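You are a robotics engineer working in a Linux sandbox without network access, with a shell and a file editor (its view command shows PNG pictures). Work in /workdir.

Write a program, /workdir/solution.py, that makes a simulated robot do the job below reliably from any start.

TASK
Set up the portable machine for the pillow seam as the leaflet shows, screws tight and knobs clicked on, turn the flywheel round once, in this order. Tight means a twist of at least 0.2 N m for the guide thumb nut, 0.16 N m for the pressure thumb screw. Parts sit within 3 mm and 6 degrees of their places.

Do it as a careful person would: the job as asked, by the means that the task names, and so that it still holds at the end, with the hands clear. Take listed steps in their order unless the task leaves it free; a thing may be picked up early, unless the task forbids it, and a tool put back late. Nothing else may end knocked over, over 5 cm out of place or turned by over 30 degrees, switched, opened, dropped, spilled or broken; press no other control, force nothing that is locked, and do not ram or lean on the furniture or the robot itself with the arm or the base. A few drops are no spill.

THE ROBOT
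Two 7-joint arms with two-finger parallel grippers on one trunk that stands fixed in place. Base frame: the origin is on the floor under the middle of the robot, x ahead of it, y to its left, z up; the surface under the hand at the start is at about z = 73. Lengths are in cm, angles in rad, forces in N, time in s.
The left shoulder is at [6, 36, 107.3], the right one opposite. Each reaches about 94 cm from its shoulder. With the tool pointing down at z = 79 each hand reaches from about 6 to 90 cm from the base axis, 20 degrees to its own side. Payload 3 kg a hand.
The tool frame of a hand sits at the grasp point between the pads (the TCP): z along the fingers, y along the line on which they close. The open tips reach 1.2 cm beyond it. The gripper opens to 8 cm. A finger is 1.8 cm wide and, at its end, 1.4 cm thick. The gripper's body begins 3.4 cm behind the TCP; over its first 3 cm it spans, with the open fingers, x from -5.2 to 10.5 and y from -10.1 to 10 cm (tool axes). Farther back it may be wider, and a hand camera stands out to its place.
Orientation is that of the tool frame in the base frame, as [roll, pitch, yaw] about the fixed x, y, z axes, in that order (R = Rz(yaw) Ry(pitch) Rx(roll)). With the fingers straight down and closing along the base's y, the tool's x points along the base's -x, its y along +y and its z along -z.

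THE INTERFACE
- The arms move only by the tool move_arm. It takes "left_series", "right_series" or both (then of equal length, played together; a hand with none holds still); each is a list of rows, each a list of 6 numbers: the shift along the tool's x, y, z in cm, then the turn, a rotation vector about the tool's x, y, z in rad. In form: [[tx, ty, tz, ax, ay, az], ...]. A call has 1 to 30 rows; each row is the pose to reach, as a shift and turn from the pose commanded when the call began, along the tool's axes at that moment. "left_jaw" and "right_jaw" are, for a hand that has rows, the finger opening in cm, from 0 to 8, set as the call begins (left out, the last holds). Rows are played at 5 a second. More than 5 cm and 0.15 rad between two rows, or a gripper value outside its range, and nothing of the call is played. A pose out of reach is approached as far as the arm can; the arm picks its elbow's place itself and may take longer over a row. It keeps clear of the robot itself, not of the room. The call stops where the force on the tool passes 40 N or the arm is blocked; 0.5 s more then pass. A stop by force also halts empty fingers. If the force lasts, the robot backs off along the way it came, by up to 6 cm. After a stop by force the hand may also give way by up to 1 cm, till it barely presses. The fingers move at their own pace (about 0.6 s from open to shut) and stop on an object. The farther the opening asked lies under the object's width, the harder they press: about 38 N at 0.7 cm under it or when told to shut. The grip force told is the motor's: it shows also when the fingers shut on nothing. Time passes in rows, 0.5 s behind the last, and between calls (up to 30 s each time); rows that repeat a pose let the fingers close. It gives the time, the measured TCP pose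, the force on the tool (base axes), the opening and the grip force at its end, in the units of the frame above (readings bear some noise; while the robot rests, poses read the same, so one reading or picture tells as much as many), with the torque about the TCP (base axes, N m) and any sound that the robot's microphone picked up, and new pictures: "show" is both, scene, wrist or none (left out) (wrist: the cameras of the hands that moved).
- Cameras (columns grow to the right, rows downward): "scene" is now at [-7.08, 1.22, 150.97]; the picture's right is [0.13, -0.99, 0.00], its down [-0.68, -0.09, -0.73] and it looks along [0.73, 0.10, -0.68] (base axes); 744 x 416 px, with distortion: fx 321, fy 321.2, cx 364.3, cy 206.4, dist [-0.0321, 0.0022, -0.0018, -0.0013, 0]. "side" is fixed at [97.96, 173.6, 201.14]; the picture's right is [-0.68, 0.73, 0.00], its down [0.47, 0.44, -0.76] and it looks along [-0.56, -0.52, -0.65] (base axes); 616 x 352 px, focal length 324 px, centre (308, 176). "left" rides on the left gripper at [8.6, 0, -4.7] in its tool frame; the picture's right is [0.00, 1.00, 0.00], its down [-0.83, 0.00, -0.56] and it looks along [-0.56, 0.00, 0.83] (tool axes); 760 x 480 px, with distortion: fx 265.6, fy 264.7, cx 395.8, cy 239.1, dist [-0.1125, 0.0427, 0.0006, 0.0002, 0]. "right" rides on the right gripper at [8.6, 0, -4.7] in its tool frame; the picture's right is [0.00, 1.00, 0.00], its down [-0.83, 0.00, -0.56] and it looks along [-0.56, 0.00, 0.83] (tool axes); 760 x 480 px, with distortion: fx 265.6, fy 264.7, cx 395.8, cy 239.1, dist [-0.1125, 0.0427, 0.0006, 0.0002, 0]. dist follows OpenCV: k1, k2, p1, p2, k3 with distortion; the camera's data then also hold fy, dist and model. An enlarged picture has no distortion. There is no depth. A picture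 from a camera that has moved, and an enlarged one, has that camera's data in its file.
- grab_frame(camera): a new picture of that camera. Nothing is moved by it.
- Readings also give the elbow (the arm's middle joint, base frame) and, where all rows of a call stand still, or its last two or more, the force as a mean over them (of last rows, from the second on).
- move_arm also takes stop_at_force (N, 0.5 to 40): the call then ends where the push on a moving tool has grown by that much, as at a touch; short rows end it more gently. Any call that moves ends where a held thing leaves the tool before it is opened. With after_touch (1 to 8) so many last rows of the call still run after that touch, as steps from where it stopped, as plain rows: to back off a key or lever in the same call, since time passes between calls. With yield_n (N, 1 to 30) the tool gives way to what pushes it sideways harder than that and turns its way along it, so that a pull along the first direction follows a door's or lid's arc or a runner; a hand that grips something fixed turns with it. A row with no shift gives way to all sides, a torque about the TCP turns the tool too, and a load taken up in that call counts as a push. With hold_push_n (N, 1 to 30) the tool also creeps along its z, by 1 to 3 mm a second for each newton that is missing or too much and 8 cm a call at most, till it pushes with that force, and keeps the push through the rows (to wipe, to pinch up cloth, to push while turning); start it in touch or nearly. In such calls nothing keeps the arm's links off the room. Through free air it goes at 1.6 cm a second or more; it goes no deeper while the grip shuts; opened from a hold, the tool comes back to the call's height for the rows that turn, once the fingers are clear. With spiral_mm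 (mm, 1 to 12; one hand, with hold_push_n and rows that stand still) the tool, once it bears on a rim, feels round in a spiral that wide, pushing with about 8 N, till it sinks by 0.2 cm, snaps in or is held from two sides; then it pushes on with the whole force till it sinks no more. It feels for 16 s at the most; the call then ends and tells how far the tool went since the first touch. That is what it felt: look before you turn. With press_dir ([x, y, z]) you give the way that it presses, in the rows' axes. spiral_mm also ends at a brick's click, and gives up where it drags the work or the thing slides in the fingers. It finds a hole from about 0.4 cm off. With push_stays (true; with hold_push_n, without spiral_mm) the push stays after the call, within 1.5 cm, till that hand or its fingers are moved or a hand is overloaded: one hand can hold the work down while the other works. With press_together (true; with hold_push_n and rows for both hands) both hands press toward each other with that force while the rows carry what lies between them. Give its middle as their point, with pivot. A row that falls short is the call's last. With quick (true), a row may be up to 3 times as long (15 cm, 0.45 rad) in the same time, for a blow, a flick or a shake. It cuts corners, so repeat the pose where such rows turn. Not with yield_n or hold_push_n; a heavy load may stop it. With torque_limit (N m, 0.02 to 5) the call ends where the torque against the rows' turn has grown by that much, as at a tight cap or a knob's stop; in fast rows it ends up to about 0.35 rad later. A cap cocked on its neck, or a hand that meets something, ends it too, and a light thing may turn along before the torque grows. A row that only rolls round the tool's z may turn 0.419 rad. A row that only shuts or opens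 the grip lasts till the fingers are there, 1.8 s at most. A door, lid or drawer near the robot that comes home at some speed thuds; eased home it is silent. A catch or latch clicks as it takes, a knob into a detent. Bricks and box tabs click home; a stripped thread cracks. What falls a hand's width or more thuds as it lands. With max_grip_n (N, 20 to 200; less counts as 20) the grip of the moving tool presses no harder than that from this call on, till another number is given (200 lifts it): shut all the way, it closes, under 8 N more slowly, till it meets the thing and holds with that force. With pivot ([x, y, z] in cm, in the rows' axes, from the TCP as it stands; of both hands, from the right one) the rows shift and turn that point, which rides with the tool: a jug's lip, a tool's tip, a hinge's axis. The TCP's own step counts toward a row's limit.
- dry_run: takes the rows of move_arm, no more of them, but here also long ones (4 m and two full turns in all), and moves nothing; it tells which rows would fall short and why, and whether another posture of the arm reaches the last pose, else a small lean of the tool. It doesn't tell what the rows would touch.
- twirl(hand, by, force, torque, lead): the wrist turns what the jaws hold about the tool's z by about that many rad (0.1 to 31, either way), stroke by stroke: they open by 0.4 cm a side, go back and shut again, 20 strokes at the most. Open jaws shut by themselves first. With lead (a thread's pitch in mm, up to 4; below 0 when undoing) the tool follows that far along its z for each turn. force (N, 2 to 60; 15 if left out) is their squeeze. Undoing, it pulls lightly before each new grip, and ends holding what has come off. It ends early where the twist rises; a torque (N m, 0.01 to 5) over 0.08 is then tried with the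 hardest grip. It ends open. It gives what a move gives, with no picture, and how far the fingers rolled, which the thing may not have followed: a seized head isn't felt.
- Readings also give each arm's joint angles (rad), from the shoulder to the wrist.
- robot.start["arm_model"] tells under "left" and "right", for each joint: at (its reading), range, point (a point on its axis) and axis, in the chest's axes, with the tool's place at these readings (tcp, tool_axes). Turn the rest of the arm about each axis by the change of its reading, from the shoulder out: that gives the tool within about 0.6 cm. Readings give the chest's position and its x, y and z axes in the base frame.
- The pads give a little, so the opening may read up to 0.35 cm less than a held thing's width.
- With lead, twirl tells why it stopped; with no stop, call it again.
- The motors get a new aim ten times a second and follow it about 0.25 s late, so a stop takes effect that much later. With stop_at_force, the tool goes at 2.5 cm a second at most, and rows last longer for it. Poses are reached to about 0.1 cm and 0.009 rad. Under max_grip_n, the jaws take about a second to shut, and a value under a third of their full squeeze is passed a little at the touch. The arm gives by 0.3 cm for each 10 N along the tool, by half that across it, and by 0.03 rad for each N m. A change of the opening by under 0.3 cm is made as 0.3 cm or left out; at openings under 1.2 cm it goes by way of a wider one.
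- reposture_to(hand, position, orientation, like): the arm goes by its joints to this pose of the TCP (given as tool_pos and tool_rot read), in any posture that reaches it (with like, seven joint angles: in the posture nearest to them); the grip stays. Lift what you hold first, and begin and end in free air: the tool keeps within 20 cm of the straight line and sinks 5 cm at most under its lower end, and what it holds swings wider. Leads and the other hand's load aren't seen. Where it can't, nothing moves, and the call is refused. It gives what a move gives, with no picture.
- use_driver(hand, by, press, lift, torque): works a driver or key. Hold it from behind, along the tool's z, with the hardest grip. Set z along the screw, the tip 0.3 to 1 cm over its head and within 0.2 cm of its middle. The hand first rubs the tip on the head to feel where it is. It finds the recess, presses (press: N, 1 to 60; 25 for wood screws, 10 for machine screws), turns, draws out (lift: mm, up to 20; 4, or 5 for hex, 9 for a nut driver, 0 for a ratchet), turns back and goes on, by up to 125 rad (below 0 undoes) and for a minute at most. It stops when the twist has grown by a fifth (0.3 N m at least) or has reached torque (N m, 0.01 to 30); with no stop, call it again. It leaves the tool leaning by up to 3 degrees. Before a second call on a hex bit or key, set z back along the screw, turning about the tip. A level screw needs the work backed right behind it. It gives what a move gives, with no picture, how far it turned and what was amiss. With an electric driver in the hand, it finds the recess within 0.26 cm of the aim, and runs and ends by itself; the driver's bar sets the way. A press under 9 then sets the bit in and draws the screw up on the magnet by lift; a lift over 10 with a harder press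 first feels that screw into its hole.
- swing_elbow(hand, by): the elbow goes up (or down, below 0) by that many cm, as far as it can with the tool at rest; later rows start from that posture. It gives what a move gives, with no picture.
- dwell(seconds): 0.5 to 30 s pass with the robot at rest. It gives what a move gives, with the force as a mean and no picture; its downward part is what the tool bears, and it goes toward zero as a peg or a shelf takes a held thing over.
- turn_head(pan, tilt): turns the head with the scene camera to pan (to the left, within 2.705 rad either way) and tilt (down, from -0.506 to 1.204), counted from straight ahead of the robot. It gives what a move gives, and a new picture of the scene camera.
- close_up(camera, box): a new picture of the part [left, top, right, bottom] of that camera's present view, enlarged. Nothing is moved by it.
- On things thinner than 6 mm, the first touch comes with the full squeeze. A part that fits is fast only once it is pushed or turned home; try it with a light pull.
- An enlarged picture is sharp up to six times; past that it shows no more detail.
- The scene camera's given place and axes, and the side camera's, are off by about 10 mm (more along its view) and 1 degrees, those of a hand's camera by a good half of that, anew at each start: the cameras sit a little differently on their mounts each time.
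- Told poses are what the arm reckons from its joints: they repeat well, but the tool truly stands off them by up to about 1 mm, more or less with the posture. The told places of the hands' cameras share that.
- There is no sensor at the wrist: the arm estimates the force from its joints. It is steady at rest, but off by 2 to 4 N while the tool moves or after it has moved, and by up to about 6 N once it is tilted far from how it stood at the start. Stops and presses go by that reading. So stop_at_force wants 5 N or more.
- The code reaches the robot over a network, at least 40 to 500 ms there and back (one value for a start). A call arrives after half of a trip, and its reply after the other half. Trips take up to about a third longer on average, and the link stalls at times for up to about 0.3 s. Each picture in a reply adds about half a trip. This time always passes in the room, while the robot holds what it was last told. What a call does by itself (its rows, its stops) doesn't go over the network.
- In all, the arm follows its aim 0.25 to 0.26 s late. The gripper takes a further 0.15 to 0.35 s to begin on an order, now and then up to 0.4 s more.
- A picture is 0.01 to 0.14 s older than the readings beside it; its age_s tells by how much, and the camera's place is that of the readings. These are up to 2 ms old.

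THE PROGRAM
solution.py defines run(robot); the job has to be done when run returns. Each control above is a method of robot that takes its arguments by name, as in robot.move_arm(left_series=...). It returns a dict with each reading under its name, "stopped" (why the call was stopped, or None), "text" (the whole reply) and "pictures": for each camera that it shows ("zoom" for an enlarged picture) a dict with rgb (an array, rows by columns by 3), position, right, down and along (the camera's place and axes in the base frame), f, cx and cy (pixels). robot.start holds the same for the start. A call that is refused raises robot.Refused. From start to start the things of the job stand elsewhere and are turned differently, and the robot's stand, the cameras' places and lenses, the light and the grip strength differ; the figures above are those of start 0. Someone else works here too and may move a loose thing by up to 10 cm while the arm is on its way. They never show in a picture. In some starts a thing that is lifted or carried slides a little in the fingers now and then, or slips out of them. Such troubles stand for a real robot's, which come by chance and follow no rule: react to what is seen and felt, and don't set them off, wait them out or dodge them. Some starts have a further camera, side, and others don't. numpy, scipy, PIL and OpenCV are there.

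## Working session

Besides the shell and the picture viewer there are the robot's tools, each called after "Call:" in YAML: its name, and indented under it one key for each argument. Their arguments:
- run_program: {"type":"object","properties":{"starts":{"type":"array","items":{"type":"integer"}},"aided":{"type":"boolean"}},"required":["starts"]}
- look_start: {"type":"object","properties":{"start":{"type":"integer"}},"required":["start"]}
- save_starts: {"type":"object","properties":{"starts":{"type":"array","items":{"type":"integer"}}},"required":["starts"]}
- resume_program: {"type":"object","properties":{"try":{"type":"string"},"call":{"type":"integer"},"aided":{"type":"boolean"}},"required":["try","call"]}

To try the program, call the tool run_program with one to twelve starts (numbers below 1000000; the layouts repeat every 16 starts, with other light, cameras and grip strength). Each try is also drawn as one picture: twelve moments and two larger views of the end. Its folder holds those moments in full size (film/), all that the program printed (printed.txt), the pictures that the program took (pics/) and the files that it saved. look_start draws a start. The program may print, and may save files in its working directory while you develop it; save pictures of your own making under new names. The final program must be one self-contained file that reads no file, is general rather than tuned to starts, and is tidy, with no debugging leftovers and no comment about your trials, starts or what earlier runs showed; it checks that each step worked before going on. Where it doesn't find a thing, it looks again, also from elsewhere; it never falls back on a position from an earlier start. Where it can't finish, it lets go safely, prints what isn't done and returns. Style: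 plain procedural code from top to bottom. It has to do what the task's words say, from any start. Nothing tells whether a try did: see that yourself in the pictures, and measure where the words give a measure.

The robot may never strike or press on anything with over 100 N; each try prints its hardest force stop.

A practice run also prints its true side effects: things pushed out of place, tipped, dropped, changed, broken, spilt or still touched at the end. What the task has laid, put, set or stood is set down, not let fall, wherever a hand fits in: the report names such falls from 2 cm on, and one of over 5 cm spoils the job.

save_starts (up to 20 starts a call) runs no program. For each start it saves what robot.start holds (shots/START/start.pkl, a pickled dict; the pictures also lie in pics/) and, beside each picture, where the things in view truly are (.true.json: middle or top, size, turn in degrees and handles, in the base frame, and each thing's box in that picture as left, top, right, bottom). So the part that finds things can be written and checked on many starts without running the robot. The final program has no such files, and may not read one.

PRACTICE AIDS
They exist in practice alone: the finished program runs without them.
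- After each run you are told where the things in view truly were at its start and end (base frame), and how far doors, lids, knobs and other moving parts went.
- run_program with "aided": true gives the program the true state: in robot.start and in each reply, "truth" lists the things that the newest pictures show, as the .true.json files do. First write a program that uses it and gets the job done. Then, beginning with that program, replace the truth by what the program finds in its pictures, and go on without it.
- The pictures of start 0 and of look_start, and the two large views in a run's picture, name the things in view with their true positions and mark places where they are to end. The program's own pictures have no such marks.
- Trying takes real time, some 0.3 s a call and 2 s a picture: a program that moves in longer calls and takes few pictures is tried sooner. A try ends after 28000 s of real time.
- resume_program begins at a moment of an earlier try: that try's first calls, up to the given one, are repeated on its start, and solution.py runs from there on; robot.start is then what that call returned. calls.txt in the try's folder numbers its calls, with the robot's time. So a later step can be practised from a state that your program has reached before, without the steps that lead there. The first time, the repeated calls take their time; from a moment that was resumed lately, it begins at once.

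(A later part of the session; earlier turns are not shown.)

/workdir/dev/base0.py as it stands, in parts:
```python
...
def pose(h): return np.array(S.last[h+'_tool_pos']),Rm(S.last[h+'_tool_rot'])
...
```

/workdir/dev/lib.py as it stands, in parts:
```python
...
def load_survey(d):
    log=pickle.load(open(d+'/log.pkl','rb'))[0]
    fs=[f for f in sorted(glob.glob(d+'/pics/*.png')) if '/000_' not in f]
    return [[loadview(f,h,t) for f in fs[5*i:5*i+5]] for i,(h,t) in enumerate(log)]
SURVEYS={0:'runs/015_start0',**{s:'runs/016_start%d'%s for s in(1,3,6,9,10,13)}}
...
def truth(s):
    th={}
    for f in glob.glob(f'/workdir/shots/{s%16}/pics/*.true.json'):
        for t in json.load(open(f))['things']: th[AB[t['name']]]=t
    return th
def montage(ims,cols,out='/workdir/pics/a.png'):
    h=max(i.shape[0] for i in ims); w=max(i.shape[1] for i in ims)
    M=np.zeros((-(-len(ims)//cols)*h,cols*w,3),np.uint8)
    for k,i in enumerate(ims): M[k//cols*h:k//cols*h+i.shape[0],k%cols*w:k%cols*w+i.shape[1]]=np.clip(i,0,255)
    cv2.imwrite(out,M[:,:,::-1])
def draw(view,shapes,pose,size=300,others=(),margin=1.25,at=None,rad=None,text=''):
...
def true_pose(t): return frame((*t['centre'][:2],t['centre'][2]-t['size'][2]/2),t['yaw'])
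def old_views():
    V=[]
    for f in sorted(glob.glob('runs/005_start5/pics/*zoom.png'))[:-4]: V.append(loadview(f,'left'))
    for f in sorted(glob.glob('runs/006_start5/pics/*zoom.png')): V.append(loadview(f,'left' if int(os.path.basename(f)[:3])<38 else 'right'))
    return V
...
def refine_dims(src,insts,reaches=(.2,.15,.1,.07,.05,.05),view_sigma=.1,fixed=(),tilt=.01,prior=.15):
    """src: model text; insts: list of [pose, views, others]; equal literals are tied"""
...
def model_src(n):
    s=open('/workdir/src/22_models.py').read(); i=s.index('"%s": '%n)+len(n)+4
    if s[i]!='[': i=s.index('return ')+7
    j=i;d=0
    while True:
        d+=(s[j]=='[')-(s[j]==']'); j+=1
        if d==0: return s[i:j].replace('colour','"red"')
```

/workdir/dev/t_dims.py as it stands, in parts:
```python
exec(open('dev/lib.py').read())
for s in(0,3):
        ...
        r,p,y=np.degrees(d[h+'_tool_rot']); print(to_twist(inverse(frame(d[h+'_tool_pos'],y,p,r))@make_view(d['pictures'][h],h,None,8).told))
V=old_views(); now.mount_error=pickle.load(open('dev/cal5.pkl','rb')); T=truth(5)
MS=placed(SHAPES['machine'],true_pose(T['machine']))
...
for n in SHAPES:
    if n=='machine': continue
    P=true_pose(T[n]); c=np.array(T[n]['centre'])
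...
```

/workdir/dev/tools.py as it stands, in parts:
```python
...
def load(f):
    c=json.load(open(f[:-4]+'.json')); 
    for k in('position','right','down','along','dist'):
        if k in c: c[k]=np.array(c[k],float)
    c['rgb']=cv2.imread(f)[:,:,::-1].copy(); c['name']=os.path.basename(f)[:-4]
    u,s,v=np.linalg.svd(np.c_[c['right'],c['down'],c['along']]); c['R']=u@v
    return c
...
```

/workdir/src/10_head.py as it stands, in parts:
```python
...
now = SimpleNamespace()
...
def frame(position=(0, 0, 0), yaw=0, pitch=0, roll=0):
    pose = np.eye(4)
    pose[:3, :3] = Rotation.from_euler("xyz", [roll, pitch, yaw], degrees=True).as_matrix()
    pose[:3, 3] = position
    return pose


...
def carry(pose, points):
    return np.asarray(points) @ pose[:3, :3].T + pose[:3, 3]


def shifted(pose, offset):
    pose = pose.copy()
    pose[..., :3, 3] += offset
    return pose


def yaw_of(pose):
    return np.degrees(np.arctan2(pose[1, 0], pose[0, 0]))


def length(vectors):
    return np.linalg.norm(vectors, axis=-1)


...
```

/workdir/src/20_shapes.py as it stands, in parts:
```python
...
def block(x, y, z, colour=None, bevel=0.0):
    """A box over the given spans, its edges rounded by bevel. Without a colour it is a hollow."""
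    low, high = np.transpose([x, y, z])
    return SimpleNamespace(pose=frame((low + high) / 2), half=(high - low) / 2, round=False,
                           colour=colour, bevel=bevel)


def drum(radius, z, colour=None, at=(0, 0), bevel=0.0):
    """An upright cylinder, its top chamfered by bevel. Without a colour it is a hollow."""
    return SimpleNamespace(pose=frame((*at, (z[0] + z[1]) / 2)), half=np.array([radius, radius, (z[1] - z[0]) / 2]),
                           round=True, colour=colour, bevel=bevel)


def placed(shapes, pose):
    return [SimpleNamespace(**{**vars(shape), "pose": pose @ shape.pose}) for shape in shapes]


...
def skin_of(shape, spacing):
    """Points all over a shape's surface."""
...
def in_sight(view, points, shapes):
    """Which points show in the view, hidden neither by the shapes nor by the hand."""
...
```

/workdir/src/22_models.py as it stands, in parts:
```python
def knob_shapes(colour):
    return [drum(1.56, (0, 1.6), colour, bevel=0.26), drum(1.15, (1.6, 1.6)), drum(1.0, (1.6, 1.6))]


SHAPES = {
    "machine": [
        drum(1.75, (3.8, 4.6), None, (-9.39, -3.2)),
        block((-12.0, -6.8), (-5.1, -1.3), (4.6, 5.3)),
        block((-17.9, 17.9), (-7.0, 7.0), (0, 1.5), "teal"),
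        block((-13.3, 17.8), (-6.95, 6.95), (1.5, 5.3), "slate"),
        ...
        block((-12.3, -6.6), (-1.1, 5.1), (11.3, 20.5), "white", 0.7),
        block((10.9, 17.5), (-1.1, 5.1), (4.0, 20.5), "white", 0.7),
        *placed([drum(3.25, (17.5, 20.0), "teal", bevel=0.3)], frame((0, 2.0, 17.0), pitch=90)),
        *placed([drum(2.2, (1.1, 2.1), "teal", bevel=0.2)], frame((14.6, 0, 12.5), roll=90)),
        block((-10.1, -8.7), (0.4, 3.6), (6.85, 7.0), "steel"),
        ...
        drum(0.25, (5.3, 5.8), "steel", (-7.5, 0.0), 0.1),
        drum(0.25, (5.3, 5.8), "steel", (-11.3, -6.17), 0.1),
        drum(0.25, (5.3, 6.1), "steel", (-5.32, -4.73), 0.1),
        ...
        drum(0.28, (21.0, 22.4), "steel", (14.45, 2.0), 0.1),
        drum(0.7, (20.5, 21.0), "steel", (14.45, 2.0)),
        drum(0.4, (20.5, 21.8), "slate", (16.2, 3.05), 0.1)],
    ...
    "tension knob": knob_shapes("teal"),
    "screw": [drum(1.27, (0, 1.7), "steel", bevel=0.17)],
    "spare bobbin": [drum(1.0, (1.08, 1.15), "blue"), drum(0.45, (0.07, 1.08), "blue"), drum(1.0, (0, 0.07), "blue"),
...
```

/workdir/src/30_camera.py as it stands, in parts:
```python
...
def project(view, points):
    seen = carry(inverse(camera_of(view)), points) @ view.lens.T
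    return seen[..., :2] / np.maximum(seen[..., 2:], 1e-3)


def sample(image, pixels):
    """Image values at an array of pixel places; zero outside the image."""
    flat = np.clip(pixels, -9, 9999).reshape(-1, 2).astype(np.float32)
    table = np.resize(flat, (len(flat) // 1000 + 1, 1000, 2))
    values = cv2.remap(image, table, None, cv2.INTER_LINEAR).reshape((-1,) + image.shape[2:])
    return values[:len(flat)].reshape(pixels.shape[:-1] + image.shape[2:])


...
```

View /workdir/pics/a.png

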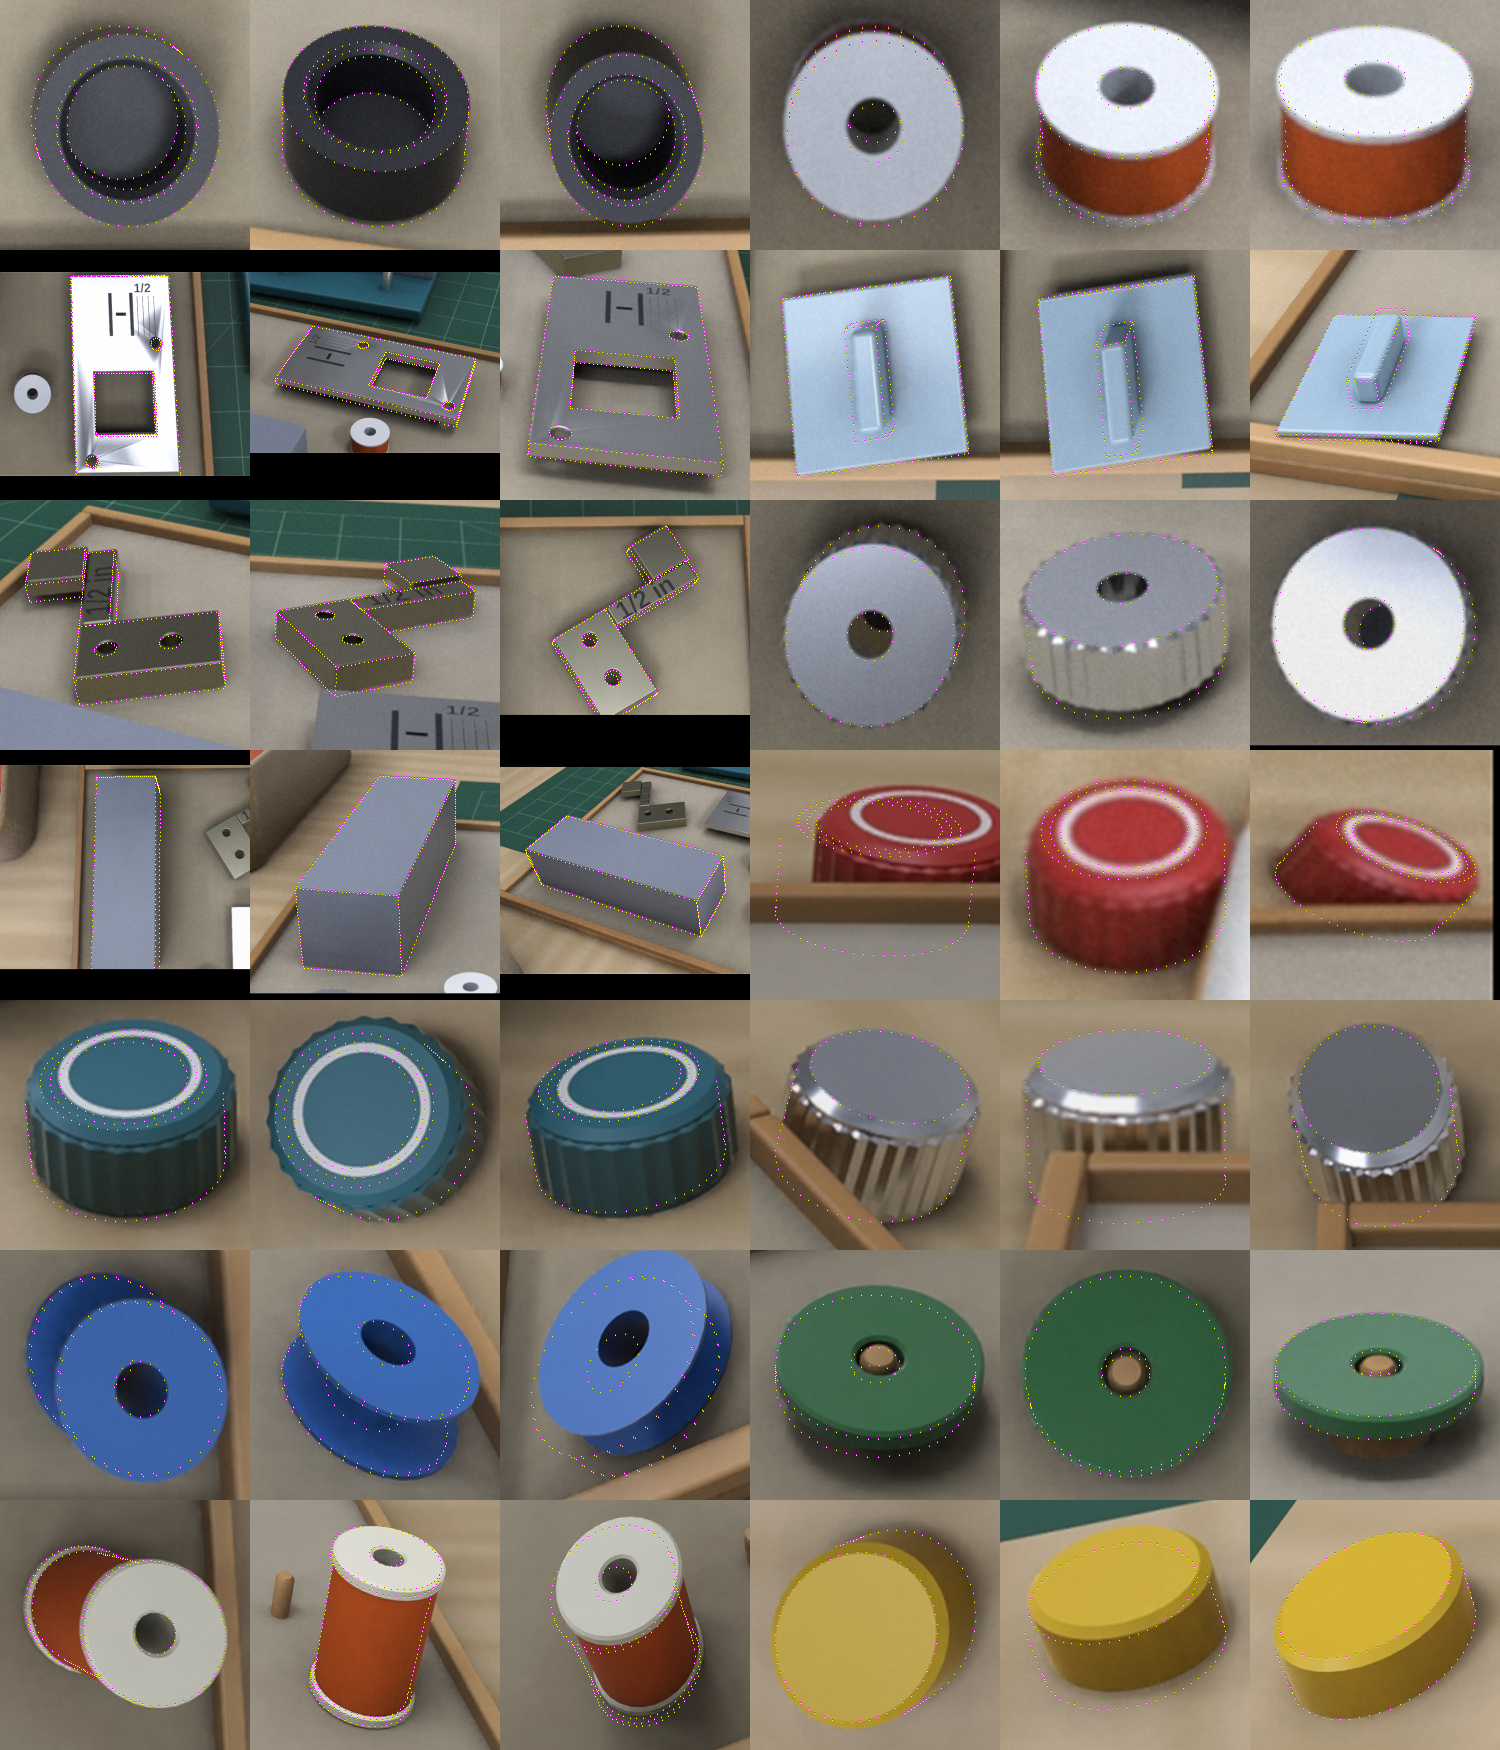

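```bash
cd /workdir && sed -i 's/drum(1.15, (1.6, 1.6)), drum(1.0, (1.6, 1.6))/drum(1.07, (1.6, 1.6)), drum(0.92, (1.6, 1.6))/; s/drum(1.27, (0, 1.7), "steel", bevel=0.17)/drum(1.27, (0, 1.7), "steel", bevel=0.18)/' src/22_models.py && sed -i "s/    if n=='machine': continue/    if n not in RP[1:]+['pin']: continue/; s/<33/<40/" dev/t_dims.py && python3 dev/t_dims.py | tail -7
cat > dev/t_mach.py <<'E'
exec(open('dev/lib.py').read())
V=old_views(); now.mount_error=pickle.load(open('dev/cal5.pkl','rb')); T=truth(5)
P=true_pose(T['machine']); vs=[v for v in V if '005_start5' in v.file]
P,sh=fit(SHAPES['machine'],P,vs,(.5,.5,.3,.01,.01,2)); print(P[:3,3],yaw_of(P),sh)
I=[[P,vs,[]]]; txt,off,q=refine_dims(model_src('machine').replace('(-11.3, -6.17)','(-11.31, -6.17)').replace('(-5.1, -1.3)','(-5.11, -1.3)').replace('(4.0, 20.5)','(4, 20.5)').replace('(1.1, 2.1)','(1, 2.1)').replace('(17.5, 20.0)','(17, 20.0)').replace('drum(0.7,','drum(0.71,').replace('bevel=0.3','bevel=0.31'),reaches=(.3,.2,.15,.1,.07,.05),view_sigma=.05,prior=.3,tilt=.003)
print(txt,q,I[0][0][:3,3],abs(off).mean(0)); sh=eval(txt); P=I[0][0]; pickle.dump((txt,P,off),open('dev/mach.pkl','wb'))
ims=[]
for at,rad,n in(((-9,-2.5,5.5),4.5,3),((-4.5,-4.7,6.5),2,2),((17,2,18.5),5,3),((-9.9,2,20.5),3,1),((14.45,2,21.5),2,1),((-15.6,-4,2.5),3.5,1),((0,0,12),20,1)):
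    c=carry(P,at); k=[i for i,v in enumerate(vs) if length(project(v,c)-(380,240))<260]
    k=sorted(k,key=lambda i:abs(np.log(rad*vs[i].lens[0,0]/length(vs[i].told[:3,3]-c)/280)))[:n]
    ims+=[draw(vs[i],sh,shifted(P,off[i]),380,at=c,rad=rad) for i in k]
montage(ims,4,'pics/b.png')
E
time python3 dev/t_mach.py
```

```text
tension knob [3.2, 3.2, 1.6] 6 0.85 [-0.004 -0.019  0.099] [drum(1.63, (0, 1.54), "red", bevel=0.23), drum(1.10, (1.54, 1.54)), drum(0.94, (1.54, 1.54))]
screw [2.6, 2.6, 1.7] 2 0.67 [-0.045  0.035  0.139] [drum(1.32, (0, 1.58), "steel", bevel=0.22)]
spare bobbin [2.0, 2.0, 1.2] 3 0.94 [-0.019 -0.003  0.07 ] [drum(1.02, (1.13, 1.13), "blue"), drum(0.41, (0.00, 1.13), "blue"), drum(1.02, (0, 0.00), "blue"), drum(0.31, (0, 1.13))]
pin [2.4, 2.4, 6.9] 4 0.74 [-0.03   0.002  0.003] [drum(1.15, (0, 1.15), "white"), drum(0.30, (1.15, 6.91), "white", bevel=0.25), drum(0.45, (0, 0.90))]
felt [3.2, 3.0, 0.4] 8 0.82 [-0.065 -0.033  0.075] [drum(1.59, (0, 0.29), "green"), drum(0.37, (0, 0.29))]
spool [2.6, 2.5, 4.4] 3 0.92 [-0.036 -0.011  0.098] [drum(1.30, (4.03, 4.27), "cream"), drum(1.22, (0.25, 4.03), "orange"), drum(1.30, (0, 0.25), "cream"), drum(0.36, (0, 4.27))]
cap [3.0, 3.0, 1.3] 3 0.88 [ 0.005 -0.061  0.065] [drum(1.43, (0, 1.32), "yellow", bevel=0.14)]
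[73.275  8.224 73.054] -87.68839431803674 0.47454944362128587Traceback (most recent call last):
  File "/workdir/dev/t_mach.py", line 5, in <module>
    I=[[P,vs,[]]]; txt,off,q=refine_dims(model_src('machine').replace('(-11.3, -6.17)','(-11.31, -6.17)').replace('(-5.1, -1.3)','(-5.11, -1.3)').replace('(4.0, 20.5)','(4, 20.5)').replace('(1.1, 2.1)','(1, 2.1)').replace('(17.5, 20.0)','(17, 20.0)').replace('drum(0.7,','drum(0.71,').replace('bevel=0.3','bevel=0.31'),reaches=(.3,.2,.15,.1,.07,.05),view_sigma=.05,prior=.3,tilt=.003)
                             ~~~~~~~~~~~^^^^^^^^^^^^^^^^^^^^^^^^^^^^^^^^^^^^^^^^^^^^^^^^^^^^^^^^^^^^^^^^^^^^^^^^^^^^^^^^^^^^^^^^^^^^^^^^^^^^^^^^^^^^^^^^^^^^^^^^^^^^^^^^^^^^^^^^^^^^^^^^^^^^^^^^^^^^^^^^^^^^^^^^^^^^^^^^^^^^^^^^^^^^^^^^^^^^^^^^^^^^^^^^^^^^^^^^^^^^^^^^^^^^^^^^^^^^^^^^^^^^^^^^^^^^^^^^^^^^^^^^^^^^^^^^^^^^^^^^^^^^^^^^^^^^^^^^^^^^^^^^^^^^^^^^^^^^^^^^^^^^^^^^^^^^^^^^^^^^^^^^
TypeError: refine_dims() missing 1 required positional argument: 'insts'

real	0m7.654s
user	0m7.724s
sys	0m0.227s
```

```bash
cd /workdir && sed -i "s/'bevel=0.31'),reaches/'bevel=0.31'),I,reaches/" dev/t_mach.py && time python3 dev/t_mach.py
```

```text
[73.275  8.224 73.054] -87.68839431803674 0.47454944362128587
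[
        drum(1.74, (3.97, 4.52), None, (-9.36, -3.28)),
        block((-11.95, -6.75), (-5.16, -1.38), (4.52, 5.25)),
        block((-17.79, 17.79), (-6.93, 6.93), (0, 1.41), "teal"),
        block((-13.33, 17.76), (-6.93, 6.93), (1.41, 5.25), "slate"),
        block((-12.34, 17.30), (-1.17, 5.01), (15.24, 20.49), "white", 0.50),
        block((-12.34, -6.67), (-1.17, 5.01), (11.26, 20.49), "white", 0.50),
        block((10.85, 17.30), (-1.17, 5.01), (4, 20.49), "white", 0.50),
        *placed([drum(3.18, (17, 20.00), "teal", bevel=0.31)], frame((0, 1.90, 16.99), pitch=90)),
        *placed([drum(1.99, (1, 2.05), "teal", bevel=0.21)], frame((14.45, 0, 12.48), roll=90)),
        block((-10.06, -8.65), (0.43, 3.53), (6.93, 6.93), "steel"),
        drum(0.24, (6.93, 11.26), "steel", (-9.41, 2.84)),
        drum(0.24, (5.25, 5.72), "steel", (-7.44, -0.05), 0.09),
        drum(0.24, (5.25, 5.72), "steel", (-11.24, -6.24), 0.09),
        drum(0.24, (5.25, 6.06), "steel", (-5.27, -4.84), 0.09),
        drum(0.28, (5.25, 7.86), "steel", (-3.27, -4.84), 0.09),
        drum(0.34, (1.41, 3.10), "steel", (-15.59, -3.99), 0.09),
        drum(0.34, (1.41, 3.10), "steel", (-15.59, 3.99), 0.09),
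        drum(0.28, (20.49, 21.62), "steel", (-9.80, 1.90), 0.09),
        drum(0.28, (20.49, 21.36), "steel", (-4.05, 1.90), 0.09),
        drum(0.28, (20.49, 21.36), "steel", (1.81, 1.90), 0.09),
        drum(0.28, (20.49, 21.36), "steel", (8.20, 1.90), 0.09),
        drum(0.26, (20.82, 22.45), "steel", (14.54, 1.90), 0.09),
        drum(0.85, (20.49, 20.82), "steel", (14.54, 1.90)),
        drum(0.43, (20.49, 21.80), "slate", (16.24, 2.90), 0.09)] 0.5952877 [73.345  8.26  73.101] [0.012 0.012 0.02 ]
real	1m4.743s
user	1m19.060s
sys	0m0.384s
```

View /workdir/pics/b.png

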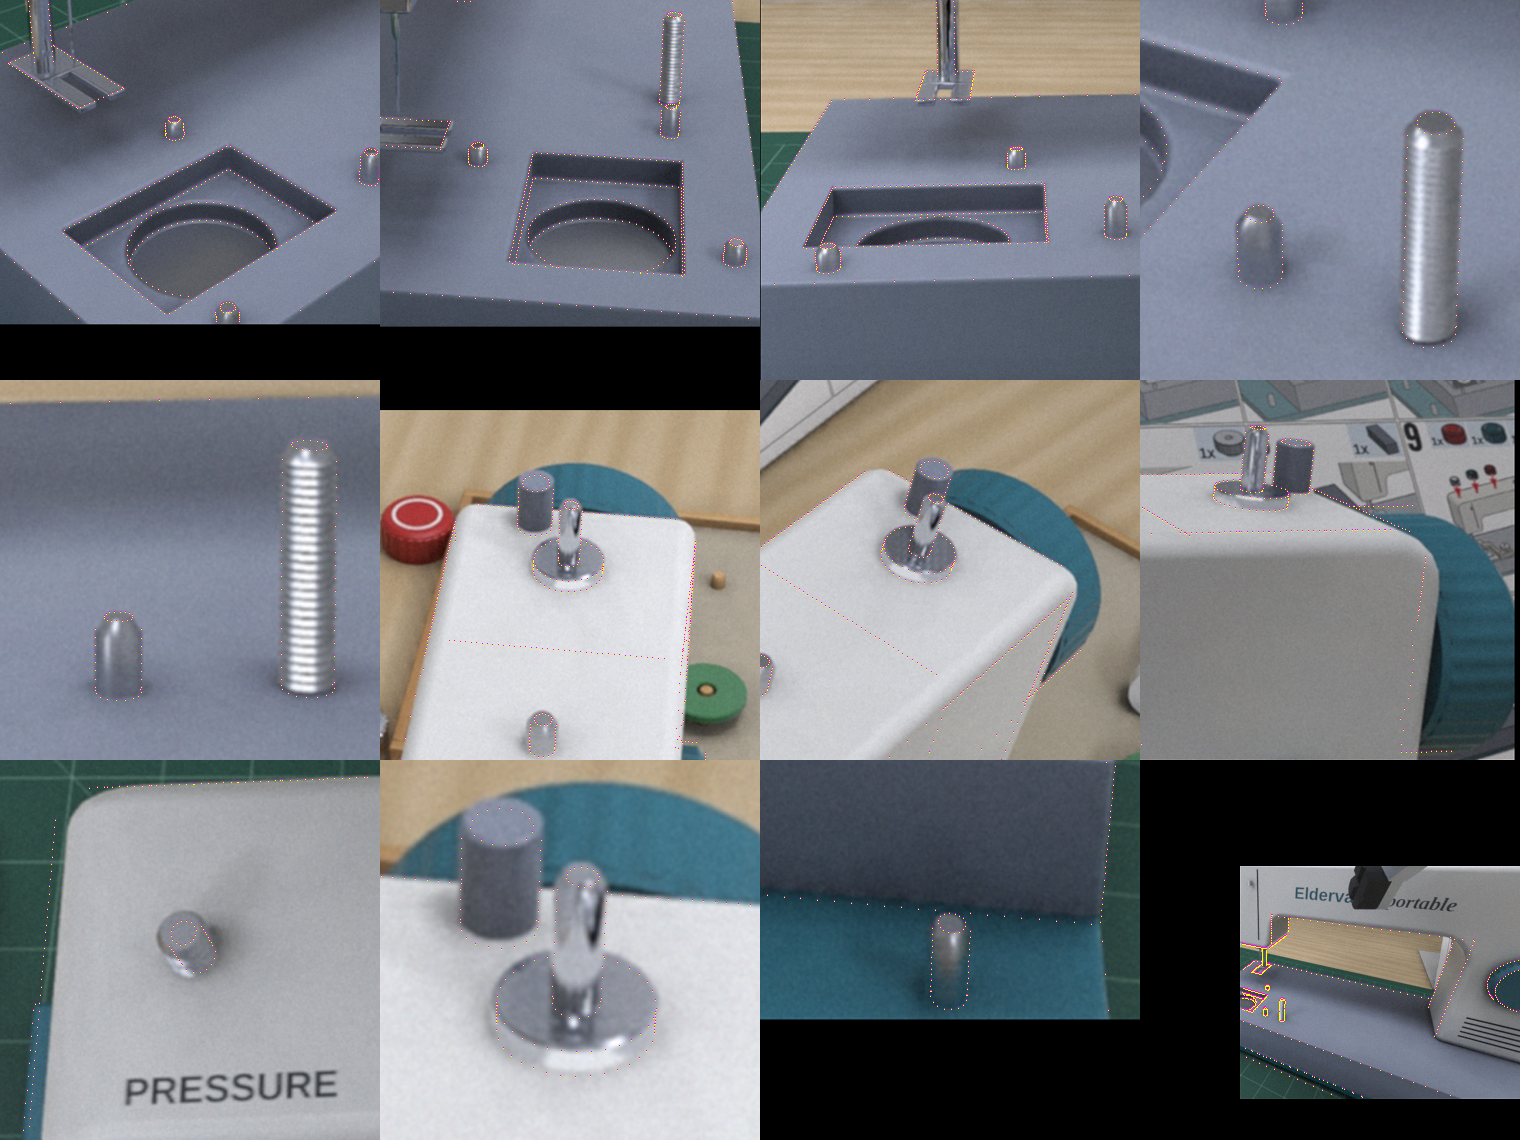

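```bash
cd /workdir && cat > src/22_models.py <<'E'
def knob_shapes(colour):
    return [drum(1.58, (0, 1.6), colour, bevel=0.22), drum(1.09, (1.6, 1.6)), drum(0.93, (1.6, 1.6))]


def tray_shapes(x, y):
    return [block((-x, x), (-y, y), (0, 1.3), "wood"), block((0.5 - x, x - 0.5), (0.5 - y, y - 0.5), (TRAY_FLOOR, 1.3))]


# The machine's frame has x toward the flywheel and y away from its front; every origin is the middle of the foot.
WELL, STUD, WHEEL = (-9.35, -3.26), (-3.27, -4.84), (19.0, 1.9, 17.0)
PRESSURE, TENSION, WIDTH, STUB, WINDER = [(x, 1.9) for x in (-9.8, -4.05, 1.81, 8.2, 14.54)]
TRAY_FLOOR = 0.7
SHAPES = {
    "machine": [
        drum(1.74, (4.0, 4.55), None, WELL),
        block((-11.95, -6.75), (-5.15, -1.37), (4.55, 5.3)),
        block((-17.8, 17.8), (-6.95, 6.95), (0, 1.47), "teal"),
        block((-13.33, 17.78), (-6.94, 6.94), (1.47, 5.3), "slate"),
        block((-12.3, 17.3), (-1.17, 5.01), (15.27, 20.5), "white", 0.5),
        block((-12.3, -6.67), (-1.17, 5.01), (11.3, 16.0), "white", 0.5),
        block((10.85, 17.3), (-1.17, 5.01), (4.0, 16.0), "white", 0.5),
        *placed([drum(3.2, (-1.6, 1.0), "teal", bevel=0.3)], frame(WHEEL, pitch=90)),
        *placed([drum(2.0, (1.1, 2.05), "teal", bevel=0.2)], frame((14.45, 0, 12.5), roll=90)),
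        block((-10.06, -8.65), (0.43, 3.53), (6.9, 7.0), "steel"),
        drum(0.25, (7.0, 11.3), "steel", (-9.38, 2.85)),
        drum(0.25, (5.3, 5.77), "steel", (-7.44, -0.05), 0.1),
        drum(0.25, (5.3, 5.77), "steel", (-11.24, -6.24), 0.1),
        drum(0.25, (5.3, 6.1), "steel", (-5.27, -4.84), 0.1),
        drum(0.29, (5.3, 7.9), "steel", STUD, 0.1),
        drum(0.34, (1.47, 3.15), "steel", (-15.6, -4.0), 0.1),
        drum(0.34, (1.47, 3.15), "steel", (-15.6, 4.0), 0.1),
        drum(0.29, (20.5, 21.63), "steel", PRESSURE, 0.1),
        drum(0.28, (20.5, 21.37), "steel", TENSION, 0.1),
        drum(0.28, (20.5, 21.37), "steel", WIDTH, 0.1),
        drum(0.28, (20.5, 21.37), "steel", STUB, 0.1),
        drum(0.25, (20.83, 22.45), "steel", WINDER, 0.1),
        drum(0.85, (20.5, 20.83), "steel", WINDER),
        drum(0.43, (20.5, 21.8), "slate", (16.24, 2.9), 0.03)],
    "mat": [block((-20.3, 20.3), (-25.4, 25.4), (0, 0), "mat")],
    "wide tray": tray_shapes(15.5, 9.5),
    "narrow tray": tray_shapes(15.0, 8.0),
    "case": [drum(1.7, (0, 1.35), "black"), drum(1.1, (0.2, 1.1)), drum(1.25, (1.1, 1.35))],
    "bobbin": [drum(1.02, (1.05, 1.15), "white"), drum(0.96, (0.08, 1.05), "orange"), drum(1.02, (0, 0.08), "white"),
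               drum(0.31, (0, 1.15))],
    "plate": [block((-2.8, 2.8), (-5.3, 5.3), (0, 0.5), "steel"), block((-1.7, 1.7), (-3.4, 0.0), (0, 0.5)),
              drum(0.32, (0, 0.5), None, (1.9, 1.5)), drum(0.32, (0, 0.5), None, (-1.9, -4.7))],
    "cover": [block((-1.95, 1.95), (-1.95, 1.95), (0.5, 0.68), "sky"), block((-1.6, 1.6), (-1.6, 1.6), (0, 0.5), "sky"),
              block((-1.07, 1.07), (-0.28, 0.28), (0.68, 1.58), "sky")],
    "guide": [block((-1.28, 3.17), (-3.57, -0.85), (0, 1.0), "olive"),
              block((-1.28, -0.37), (-0.85, 3.57), (0, 1.0), "olive"),
              block((-3.17, -1.28), (1.65, 3.57), (0.55, 1.22), "olive"),
              drum(0.33, (0, 1.0), None, (-0.42, -2.2)), drum(0.37, (0, 1.0), None, (1.58, -2.2))],
    "nut": [drum(1.28, (0.3, 1.4), "steel", bevel=0.04), drum(0.75, (0, 0.3), "steel"), drum(0.33, (0, 1.4))],
    "extension": [block((-2.13, 2.13), (-6.97, 6.97), (0, 3.78), "slate")],
    "width knob": knob_shapes("red"),
    "tension knob": knob_shapes("teal"),
    "screw": [drum(1.28, (0.3, 1.7), "steel", bevel=0.2), drum(0.75, (0, 0.3), "steel")],
    "spare bobbin": [drum(1.02, (1.08, 1.15), "blue"), drum(0.42, (0.07, 1.08), "blue"), drum(1.02, (0, 0.07), "blue"),
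                     drum(0.31, (0, 1.15))],
    "pin": [drum(1.18, (0, 1.2), "white", bevel=0.05), drum(0.3, (1.2, 6.9), "white", bevel=0.2), drum(0.42, (0, 0.9))],
    "felt": [drum(1.59, (0, 0.38), "green"), drum(0.37, (0, 0.38))],
    "spool": [drum(1.3, (4.14, 4.38), "cream"), drum(1.22, (0.25, 4.14), "orange"), drum(1.3, (0, 0.25), "cream"),
              drum(0.36, (0, 4.38))],
    "cap": [drum(1.46, (0, 1.3), "yellow", bevel=0.15)],
}


E
cat > dev/t_col.py <<'E'
exec(open('dev/lib.py').read())
cal=pickle.load(open('dev/cal.pkl','rb')); D={}; ims=[]
def tone(rgb):
    l=np.log(np.asarray(rgb,np.float32)+12); return np.stack([l[...,0]-l[...,1],l[...,2]-l[...,1],l.mean(-1)],-1)
G=np.stack(np.meshgrid(np.arange(45,100.),np.arange(-50,65.),[73]),-1).reshape(-1,3)
for s,d in SURVEYS.items():
    st=load_survey(d); now.mount_error=cal[s][0]; T=truth(s); MP=true_pose(T['machine']); MS=placed(SHAPES['machine'],MP)
    for h,S in(('left',st[:5]),('right',st[5:])):
        px=np.vstack([tone(sample(v[0].image,project(v[0],G[in_sight(v[0],G,[])]))) for v in S])
        w=px[px[:,0]-px[:,1]>np.percentile(px[:,0]-px[:,1],90)-.15]; wood=np.median(w,0)
        ex=[]
        for v in sum(S,[]):
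            q=tone(sample(v.image,project(v,G[in_sight(v,G,[])])))-wood; q=q[length(q[:,:2])<.06]
            if len(q)>50: ex.append(np.median(q[:,2]))
        print(s,h,wood,'expo %.2f..%.2f'%(min(ex),max(ex)))
        fx,fy=T['felt']['centre'][:2]
        for v in sum([x[1:] for x in S],[]):
            items=[(n+':'+sh.colour,skin_of(sh,.25)*1,sh,true_pose(T[n]),SHAPES[n]) for n in T if n!='machine' and T[n]['tilt']<3 for sh in SHAPES[n][:2 if n in('bobbin','spool') else 1]]+[('M:'+sh.colour,skin_of(sh,1),sh,MP,[]) for sh in SHAPES['machine'][2:5]]
            for key,p,sh,P,own in items:
                k=in_sight(v,carry(P,p),placed(own,P)+MS); p=carry(P,(p-sh.pose[:3,3])*.85+sh.pose[:3,3])
                if k.sum()>25: D.setdefault(key,[]).append(np.median(tone(sample(v.image,project(v,p[k]))),0)-wood)
            for key,p in(('mat',G[(abs(G[:,0]-fx+5)<15)&(abs(G[:,1]-fy-32)<12)]),('tray',G[(abs(G[:,0]-fx+3)<8)&(abs(G[:,1]-fy+4)<4)])):
                k=in_sight(v,p,MS)
                if k.sum()>60: D.setdefault(key,[]).append(np.median(tone(sample(v.image,project(v,p[k]))),0)-wood)
    if s in(0,9):
        X,Y=np.meshgrid(np.arange(100,35,-.1),np.arange(85,-45,-.1),indexing='ij'); P=np.stack([X,Y,X*0+74.3],-1)
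        im=np.where((Y>5)[...,None],sample(st[2][0].image,project(st[2][0],P)),sample(st[7][0].image,project(st[7][0],P))).copy()
        for c in cal[s][1]:
            if c[2]>76: cv2.circle(im,(int((85-c[1])*10),int((100-c[0])*10)),2,(255,0,int(min(255,(c[2]-76)*10))),-1)
        ims.append(im)
for k,v in D.items(): v=np.array(v); print('%-20s'%k,len(v),np.median(v,0),np.percentile(v,4,0),np.percentile(v,96,0))
montage(ims,1)
E
python3 dev/t_col.py
```

```text
0 left [ 0.154 -0.194  5.151] expo -0.18..0.22
0 right [ 0.061 -0.18   5.065] expo -0.14..0.22
1 left [ 0.15  -0.25   4.971] expo 0.00..0.21
1 right [ 0.172 -0.254  5.095] expo -0.18..0.21
3 left [ 0.156 -0.304  4.866] expo -0.07..0.18
3 right [ 0.161 -0.263  4.839] expo -0.13..0.19
6 left [ 0.14  -0.253  5.068] expo -0.08..0.26
6 right [ 0.14  -0.248  5.113] expo -0.20..0.20
9 left [ 0.123 -0.202  4.933] expo -0.15..0.17
9 right [ 0.132 -0.234  5.004] expo -0.08..0.23
10 left [ 0.164 -0.284  5.021] expo -0.06..0.14
10 right [ 0.149 -0.273  5.001] expo -0.17..0.26
13 left [ 0.141 -0.24   5.048] expo -0.03..0.12
13 right [ 0.108 -0.225  5.132] expo -0.24..0.09
mat                  105 [-0.473  0.096 -0.611] [-0.56   0.055 -0.844] [-0.393  0.13  -0.468]
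felt:green           59 [-0.588 -0.157 -0.582] [-0.626 -0.192 -0.745] [-0.45  -0.069 -0.343]
spool:cream          52 [-0.103  0.131  0.366] [-0.117  0.117  0.161] [-0.096  0.154  0.483]
spool:orange         51 [ 0.599 -0.382 -0.802] [-0.095 -0.528 -0.972] [0.641 0.145 0.412]
spare bobbin:blue    46 [-0.532  0.653 -0.254] [-0.572  0.408 -0.427] [-0.224  0.686  0.221]
tension knob:teal    65 [-0.465  0.284 -0.423] [-0.53   0.234 -0.81 ] [-0.326  0.306 -0.12 ]
width knob:red       42 [ 0.743  0.156 -0.572] [ 0.62   0.118 -0.763] [ 0.812  0.205 -0.412]
cap:yellow           59 [ 0.053 -0.718 -0.121] [ 0.016 -0.912 -0.364] [ 0.067 -0.325  0.192]
tray                 53 [-0.049  0.058 -0.088] [-0.059  0.04  -0.273] [-0.043  0.084  0.053]
case:black           63 [-0.123  0.248 -0.789] [-0.132  0.197 -1.258] [-0.104  0.277 -0.391]
extension:slate      71 [-0.153  0.297 -0.096] [-0.162  0.233 -0.945] [-0.12   0.326  0.104]
M:teal               119 [-0.191  0.288 -0.591] [-0.382  0.226 -0.949] [-0.142  0.323 -0.102]
M:slate              142 [-0.154  0.294 -0.28 ] [-0.175  0.205 -2.462] [-0.123  0.324  0.093]
M:white              87 [-0.116  0.201  0.142] [-0.136  0.15  -0.307] [-0.095  0.24   0.432]
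bobbin:white         54 [-0.136  0.243  0.445] [-0.147  0.223  0.313] [-0.131  0.272  0.554]
bobbin:orange        48 [-0.095  0.222 -0.085] [-0.137 -0.123 -1.014] [0.482 0.264 0.516]
cover:sky            56 [-0.248  0.301  0.193] [-0.259  0.253  0.073] [-0.166  0.327  0.519]
plate:steel          76 [-0.128  0.237  0.065] [-0.154  0.154 -0.423] [-0.097  0.284  0.566]
guide:olive          48 [-0.097  0.079 -0.516] [-0.114  0.038 -0.791] [-0.078  0.143  0.175]
screw:steel          45 [-0.103  0.217 -0.292] [-0.125  0.094 -0.502] [-0.036  0.243 -0.087]
nut:steel            53 [-0.139  0.253  0.029] [-0.164  0.193 -0.354] [-0.103  0.291  0.569]
pin:white            9 [-0.109  0.202  0.088] [-0.118  0.183 -0.051] [-0.096  0.21   0.236]
```

View /workdir/pics/a.png

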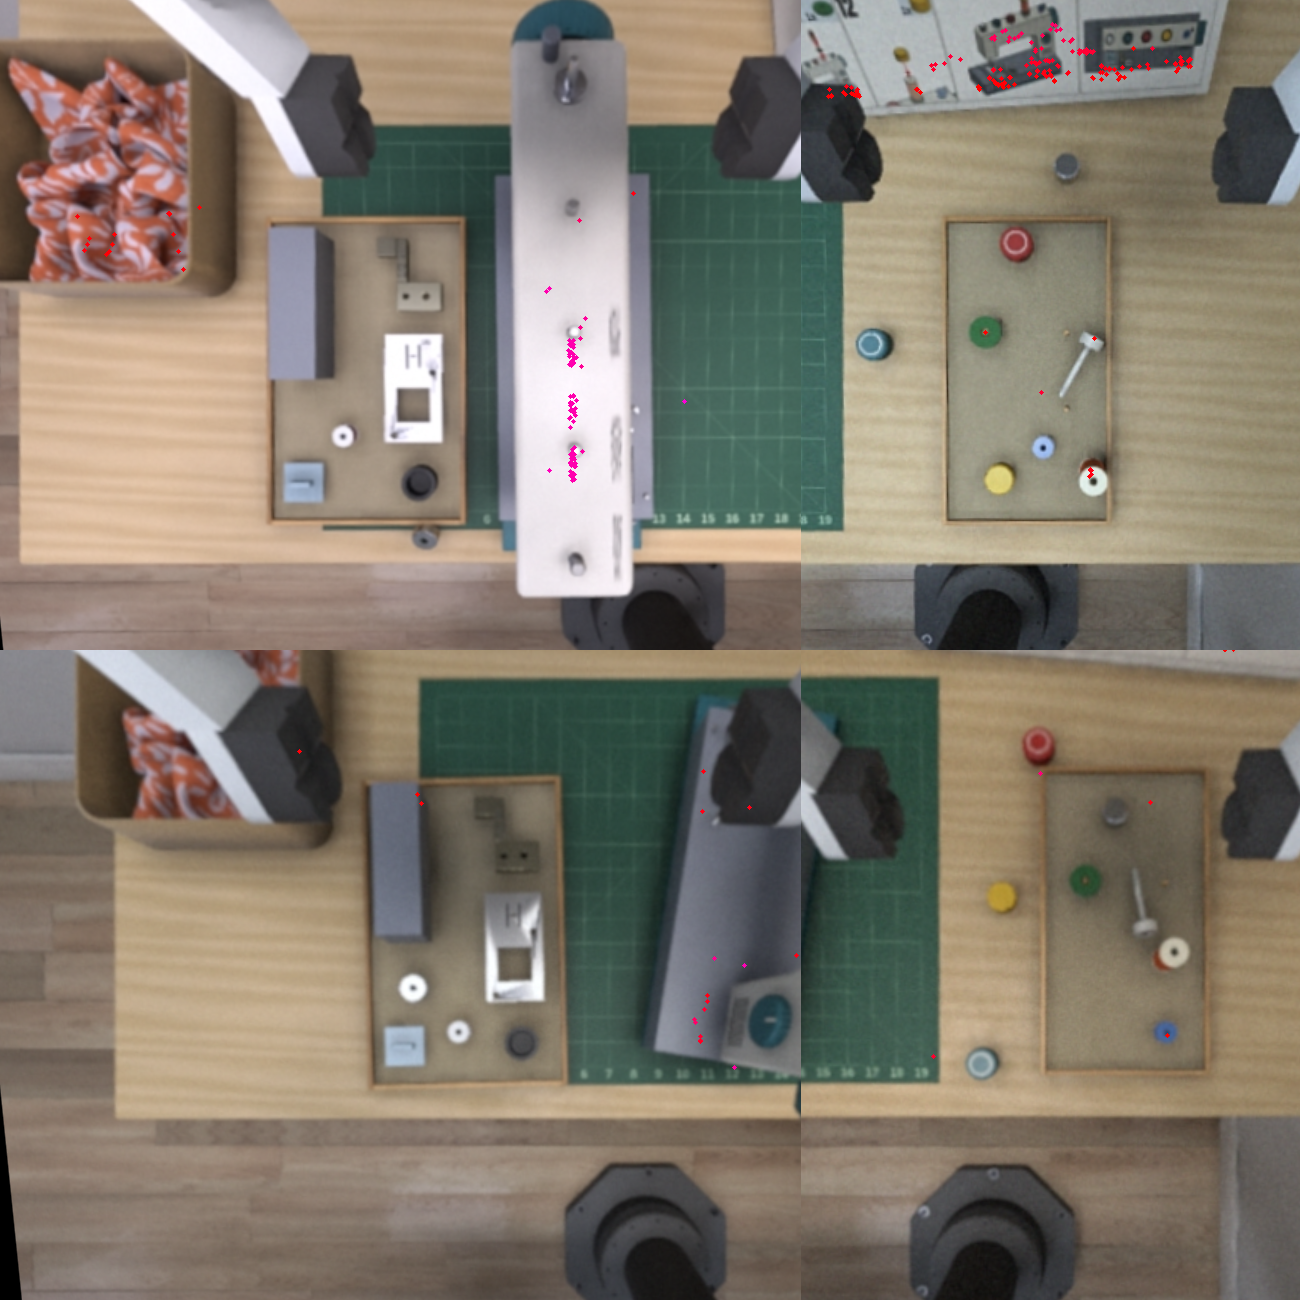

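```bash
cd /workdir && cat > dev/t_leaf.py <<'E'
exec(open('dev/lib.py').read())
cal=pickle.load(open('dev/cal.pkl','rb'))
for s in SURVEYS:
    f=np.array(truth(s)['felt']['centre']); f[:2]=np.round((f[:2]-(66.8,-13.5))/5)*5+(66.8,-13.5)
    c=cal[s][1]-np.r_[f[:2]+(.6,40.9),73]; c=c[(c[:,0]>17)&(c[:,1]<-20)&(c[:,2]>1.5)]
    r=least_squares(lambda p:p[0]+p[1]*(c[:,1]+45)+p[2]*c[:,2]-c[:,0],[22,0,.4],loss='cauchy',f_scale=.2); k=abs(r.fun)<.5
    print(s,len(c),r.x,np.degrees(np.arctan(r.x[1:])),c[k].min(0),c[k].max(0))
E
python3 dev/t_leaf.py
```

```text
0 301 [22.301 -0.068  0.571] [-3.917 29.724] [ 21.763 -61.447   1.5  ] [ 30.136 -23.757  13.36 ]
1 202 [19.45  -0.032  0.579] [-1.85 30.07] [ 19.847 -53.258   1.502] [ 25.627 -26.832  11.512]
3 905 [22.746 -0.203  0.59 ] [-11.448  30.559] [ 19.413 -62.241   1.503] [ 32.373 -22.358  16.347]
6 426 [18.532  0.048  0.575] [ 2.769 29.902] [ 19.054 -59.373   1.507] [ 27.163 -23.132  13.374]
9 148 [21.812  0.086  0.581] [ 4.921 30.138] [ 22.584 -55.727   1.525] [ 29.793 -23.727  11.762]
10 564 [19.162 -0.017  0.579] [-0.979 30.089] [ 19.824 -57.778   1.502] [ 28.385 -22.834  16.319]
13 695 [21.172  0.169  0.587] [ 9.61  30.424] [ 20.991 -61.918   1.501] [ 33.904 -24.36   15.921]
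```

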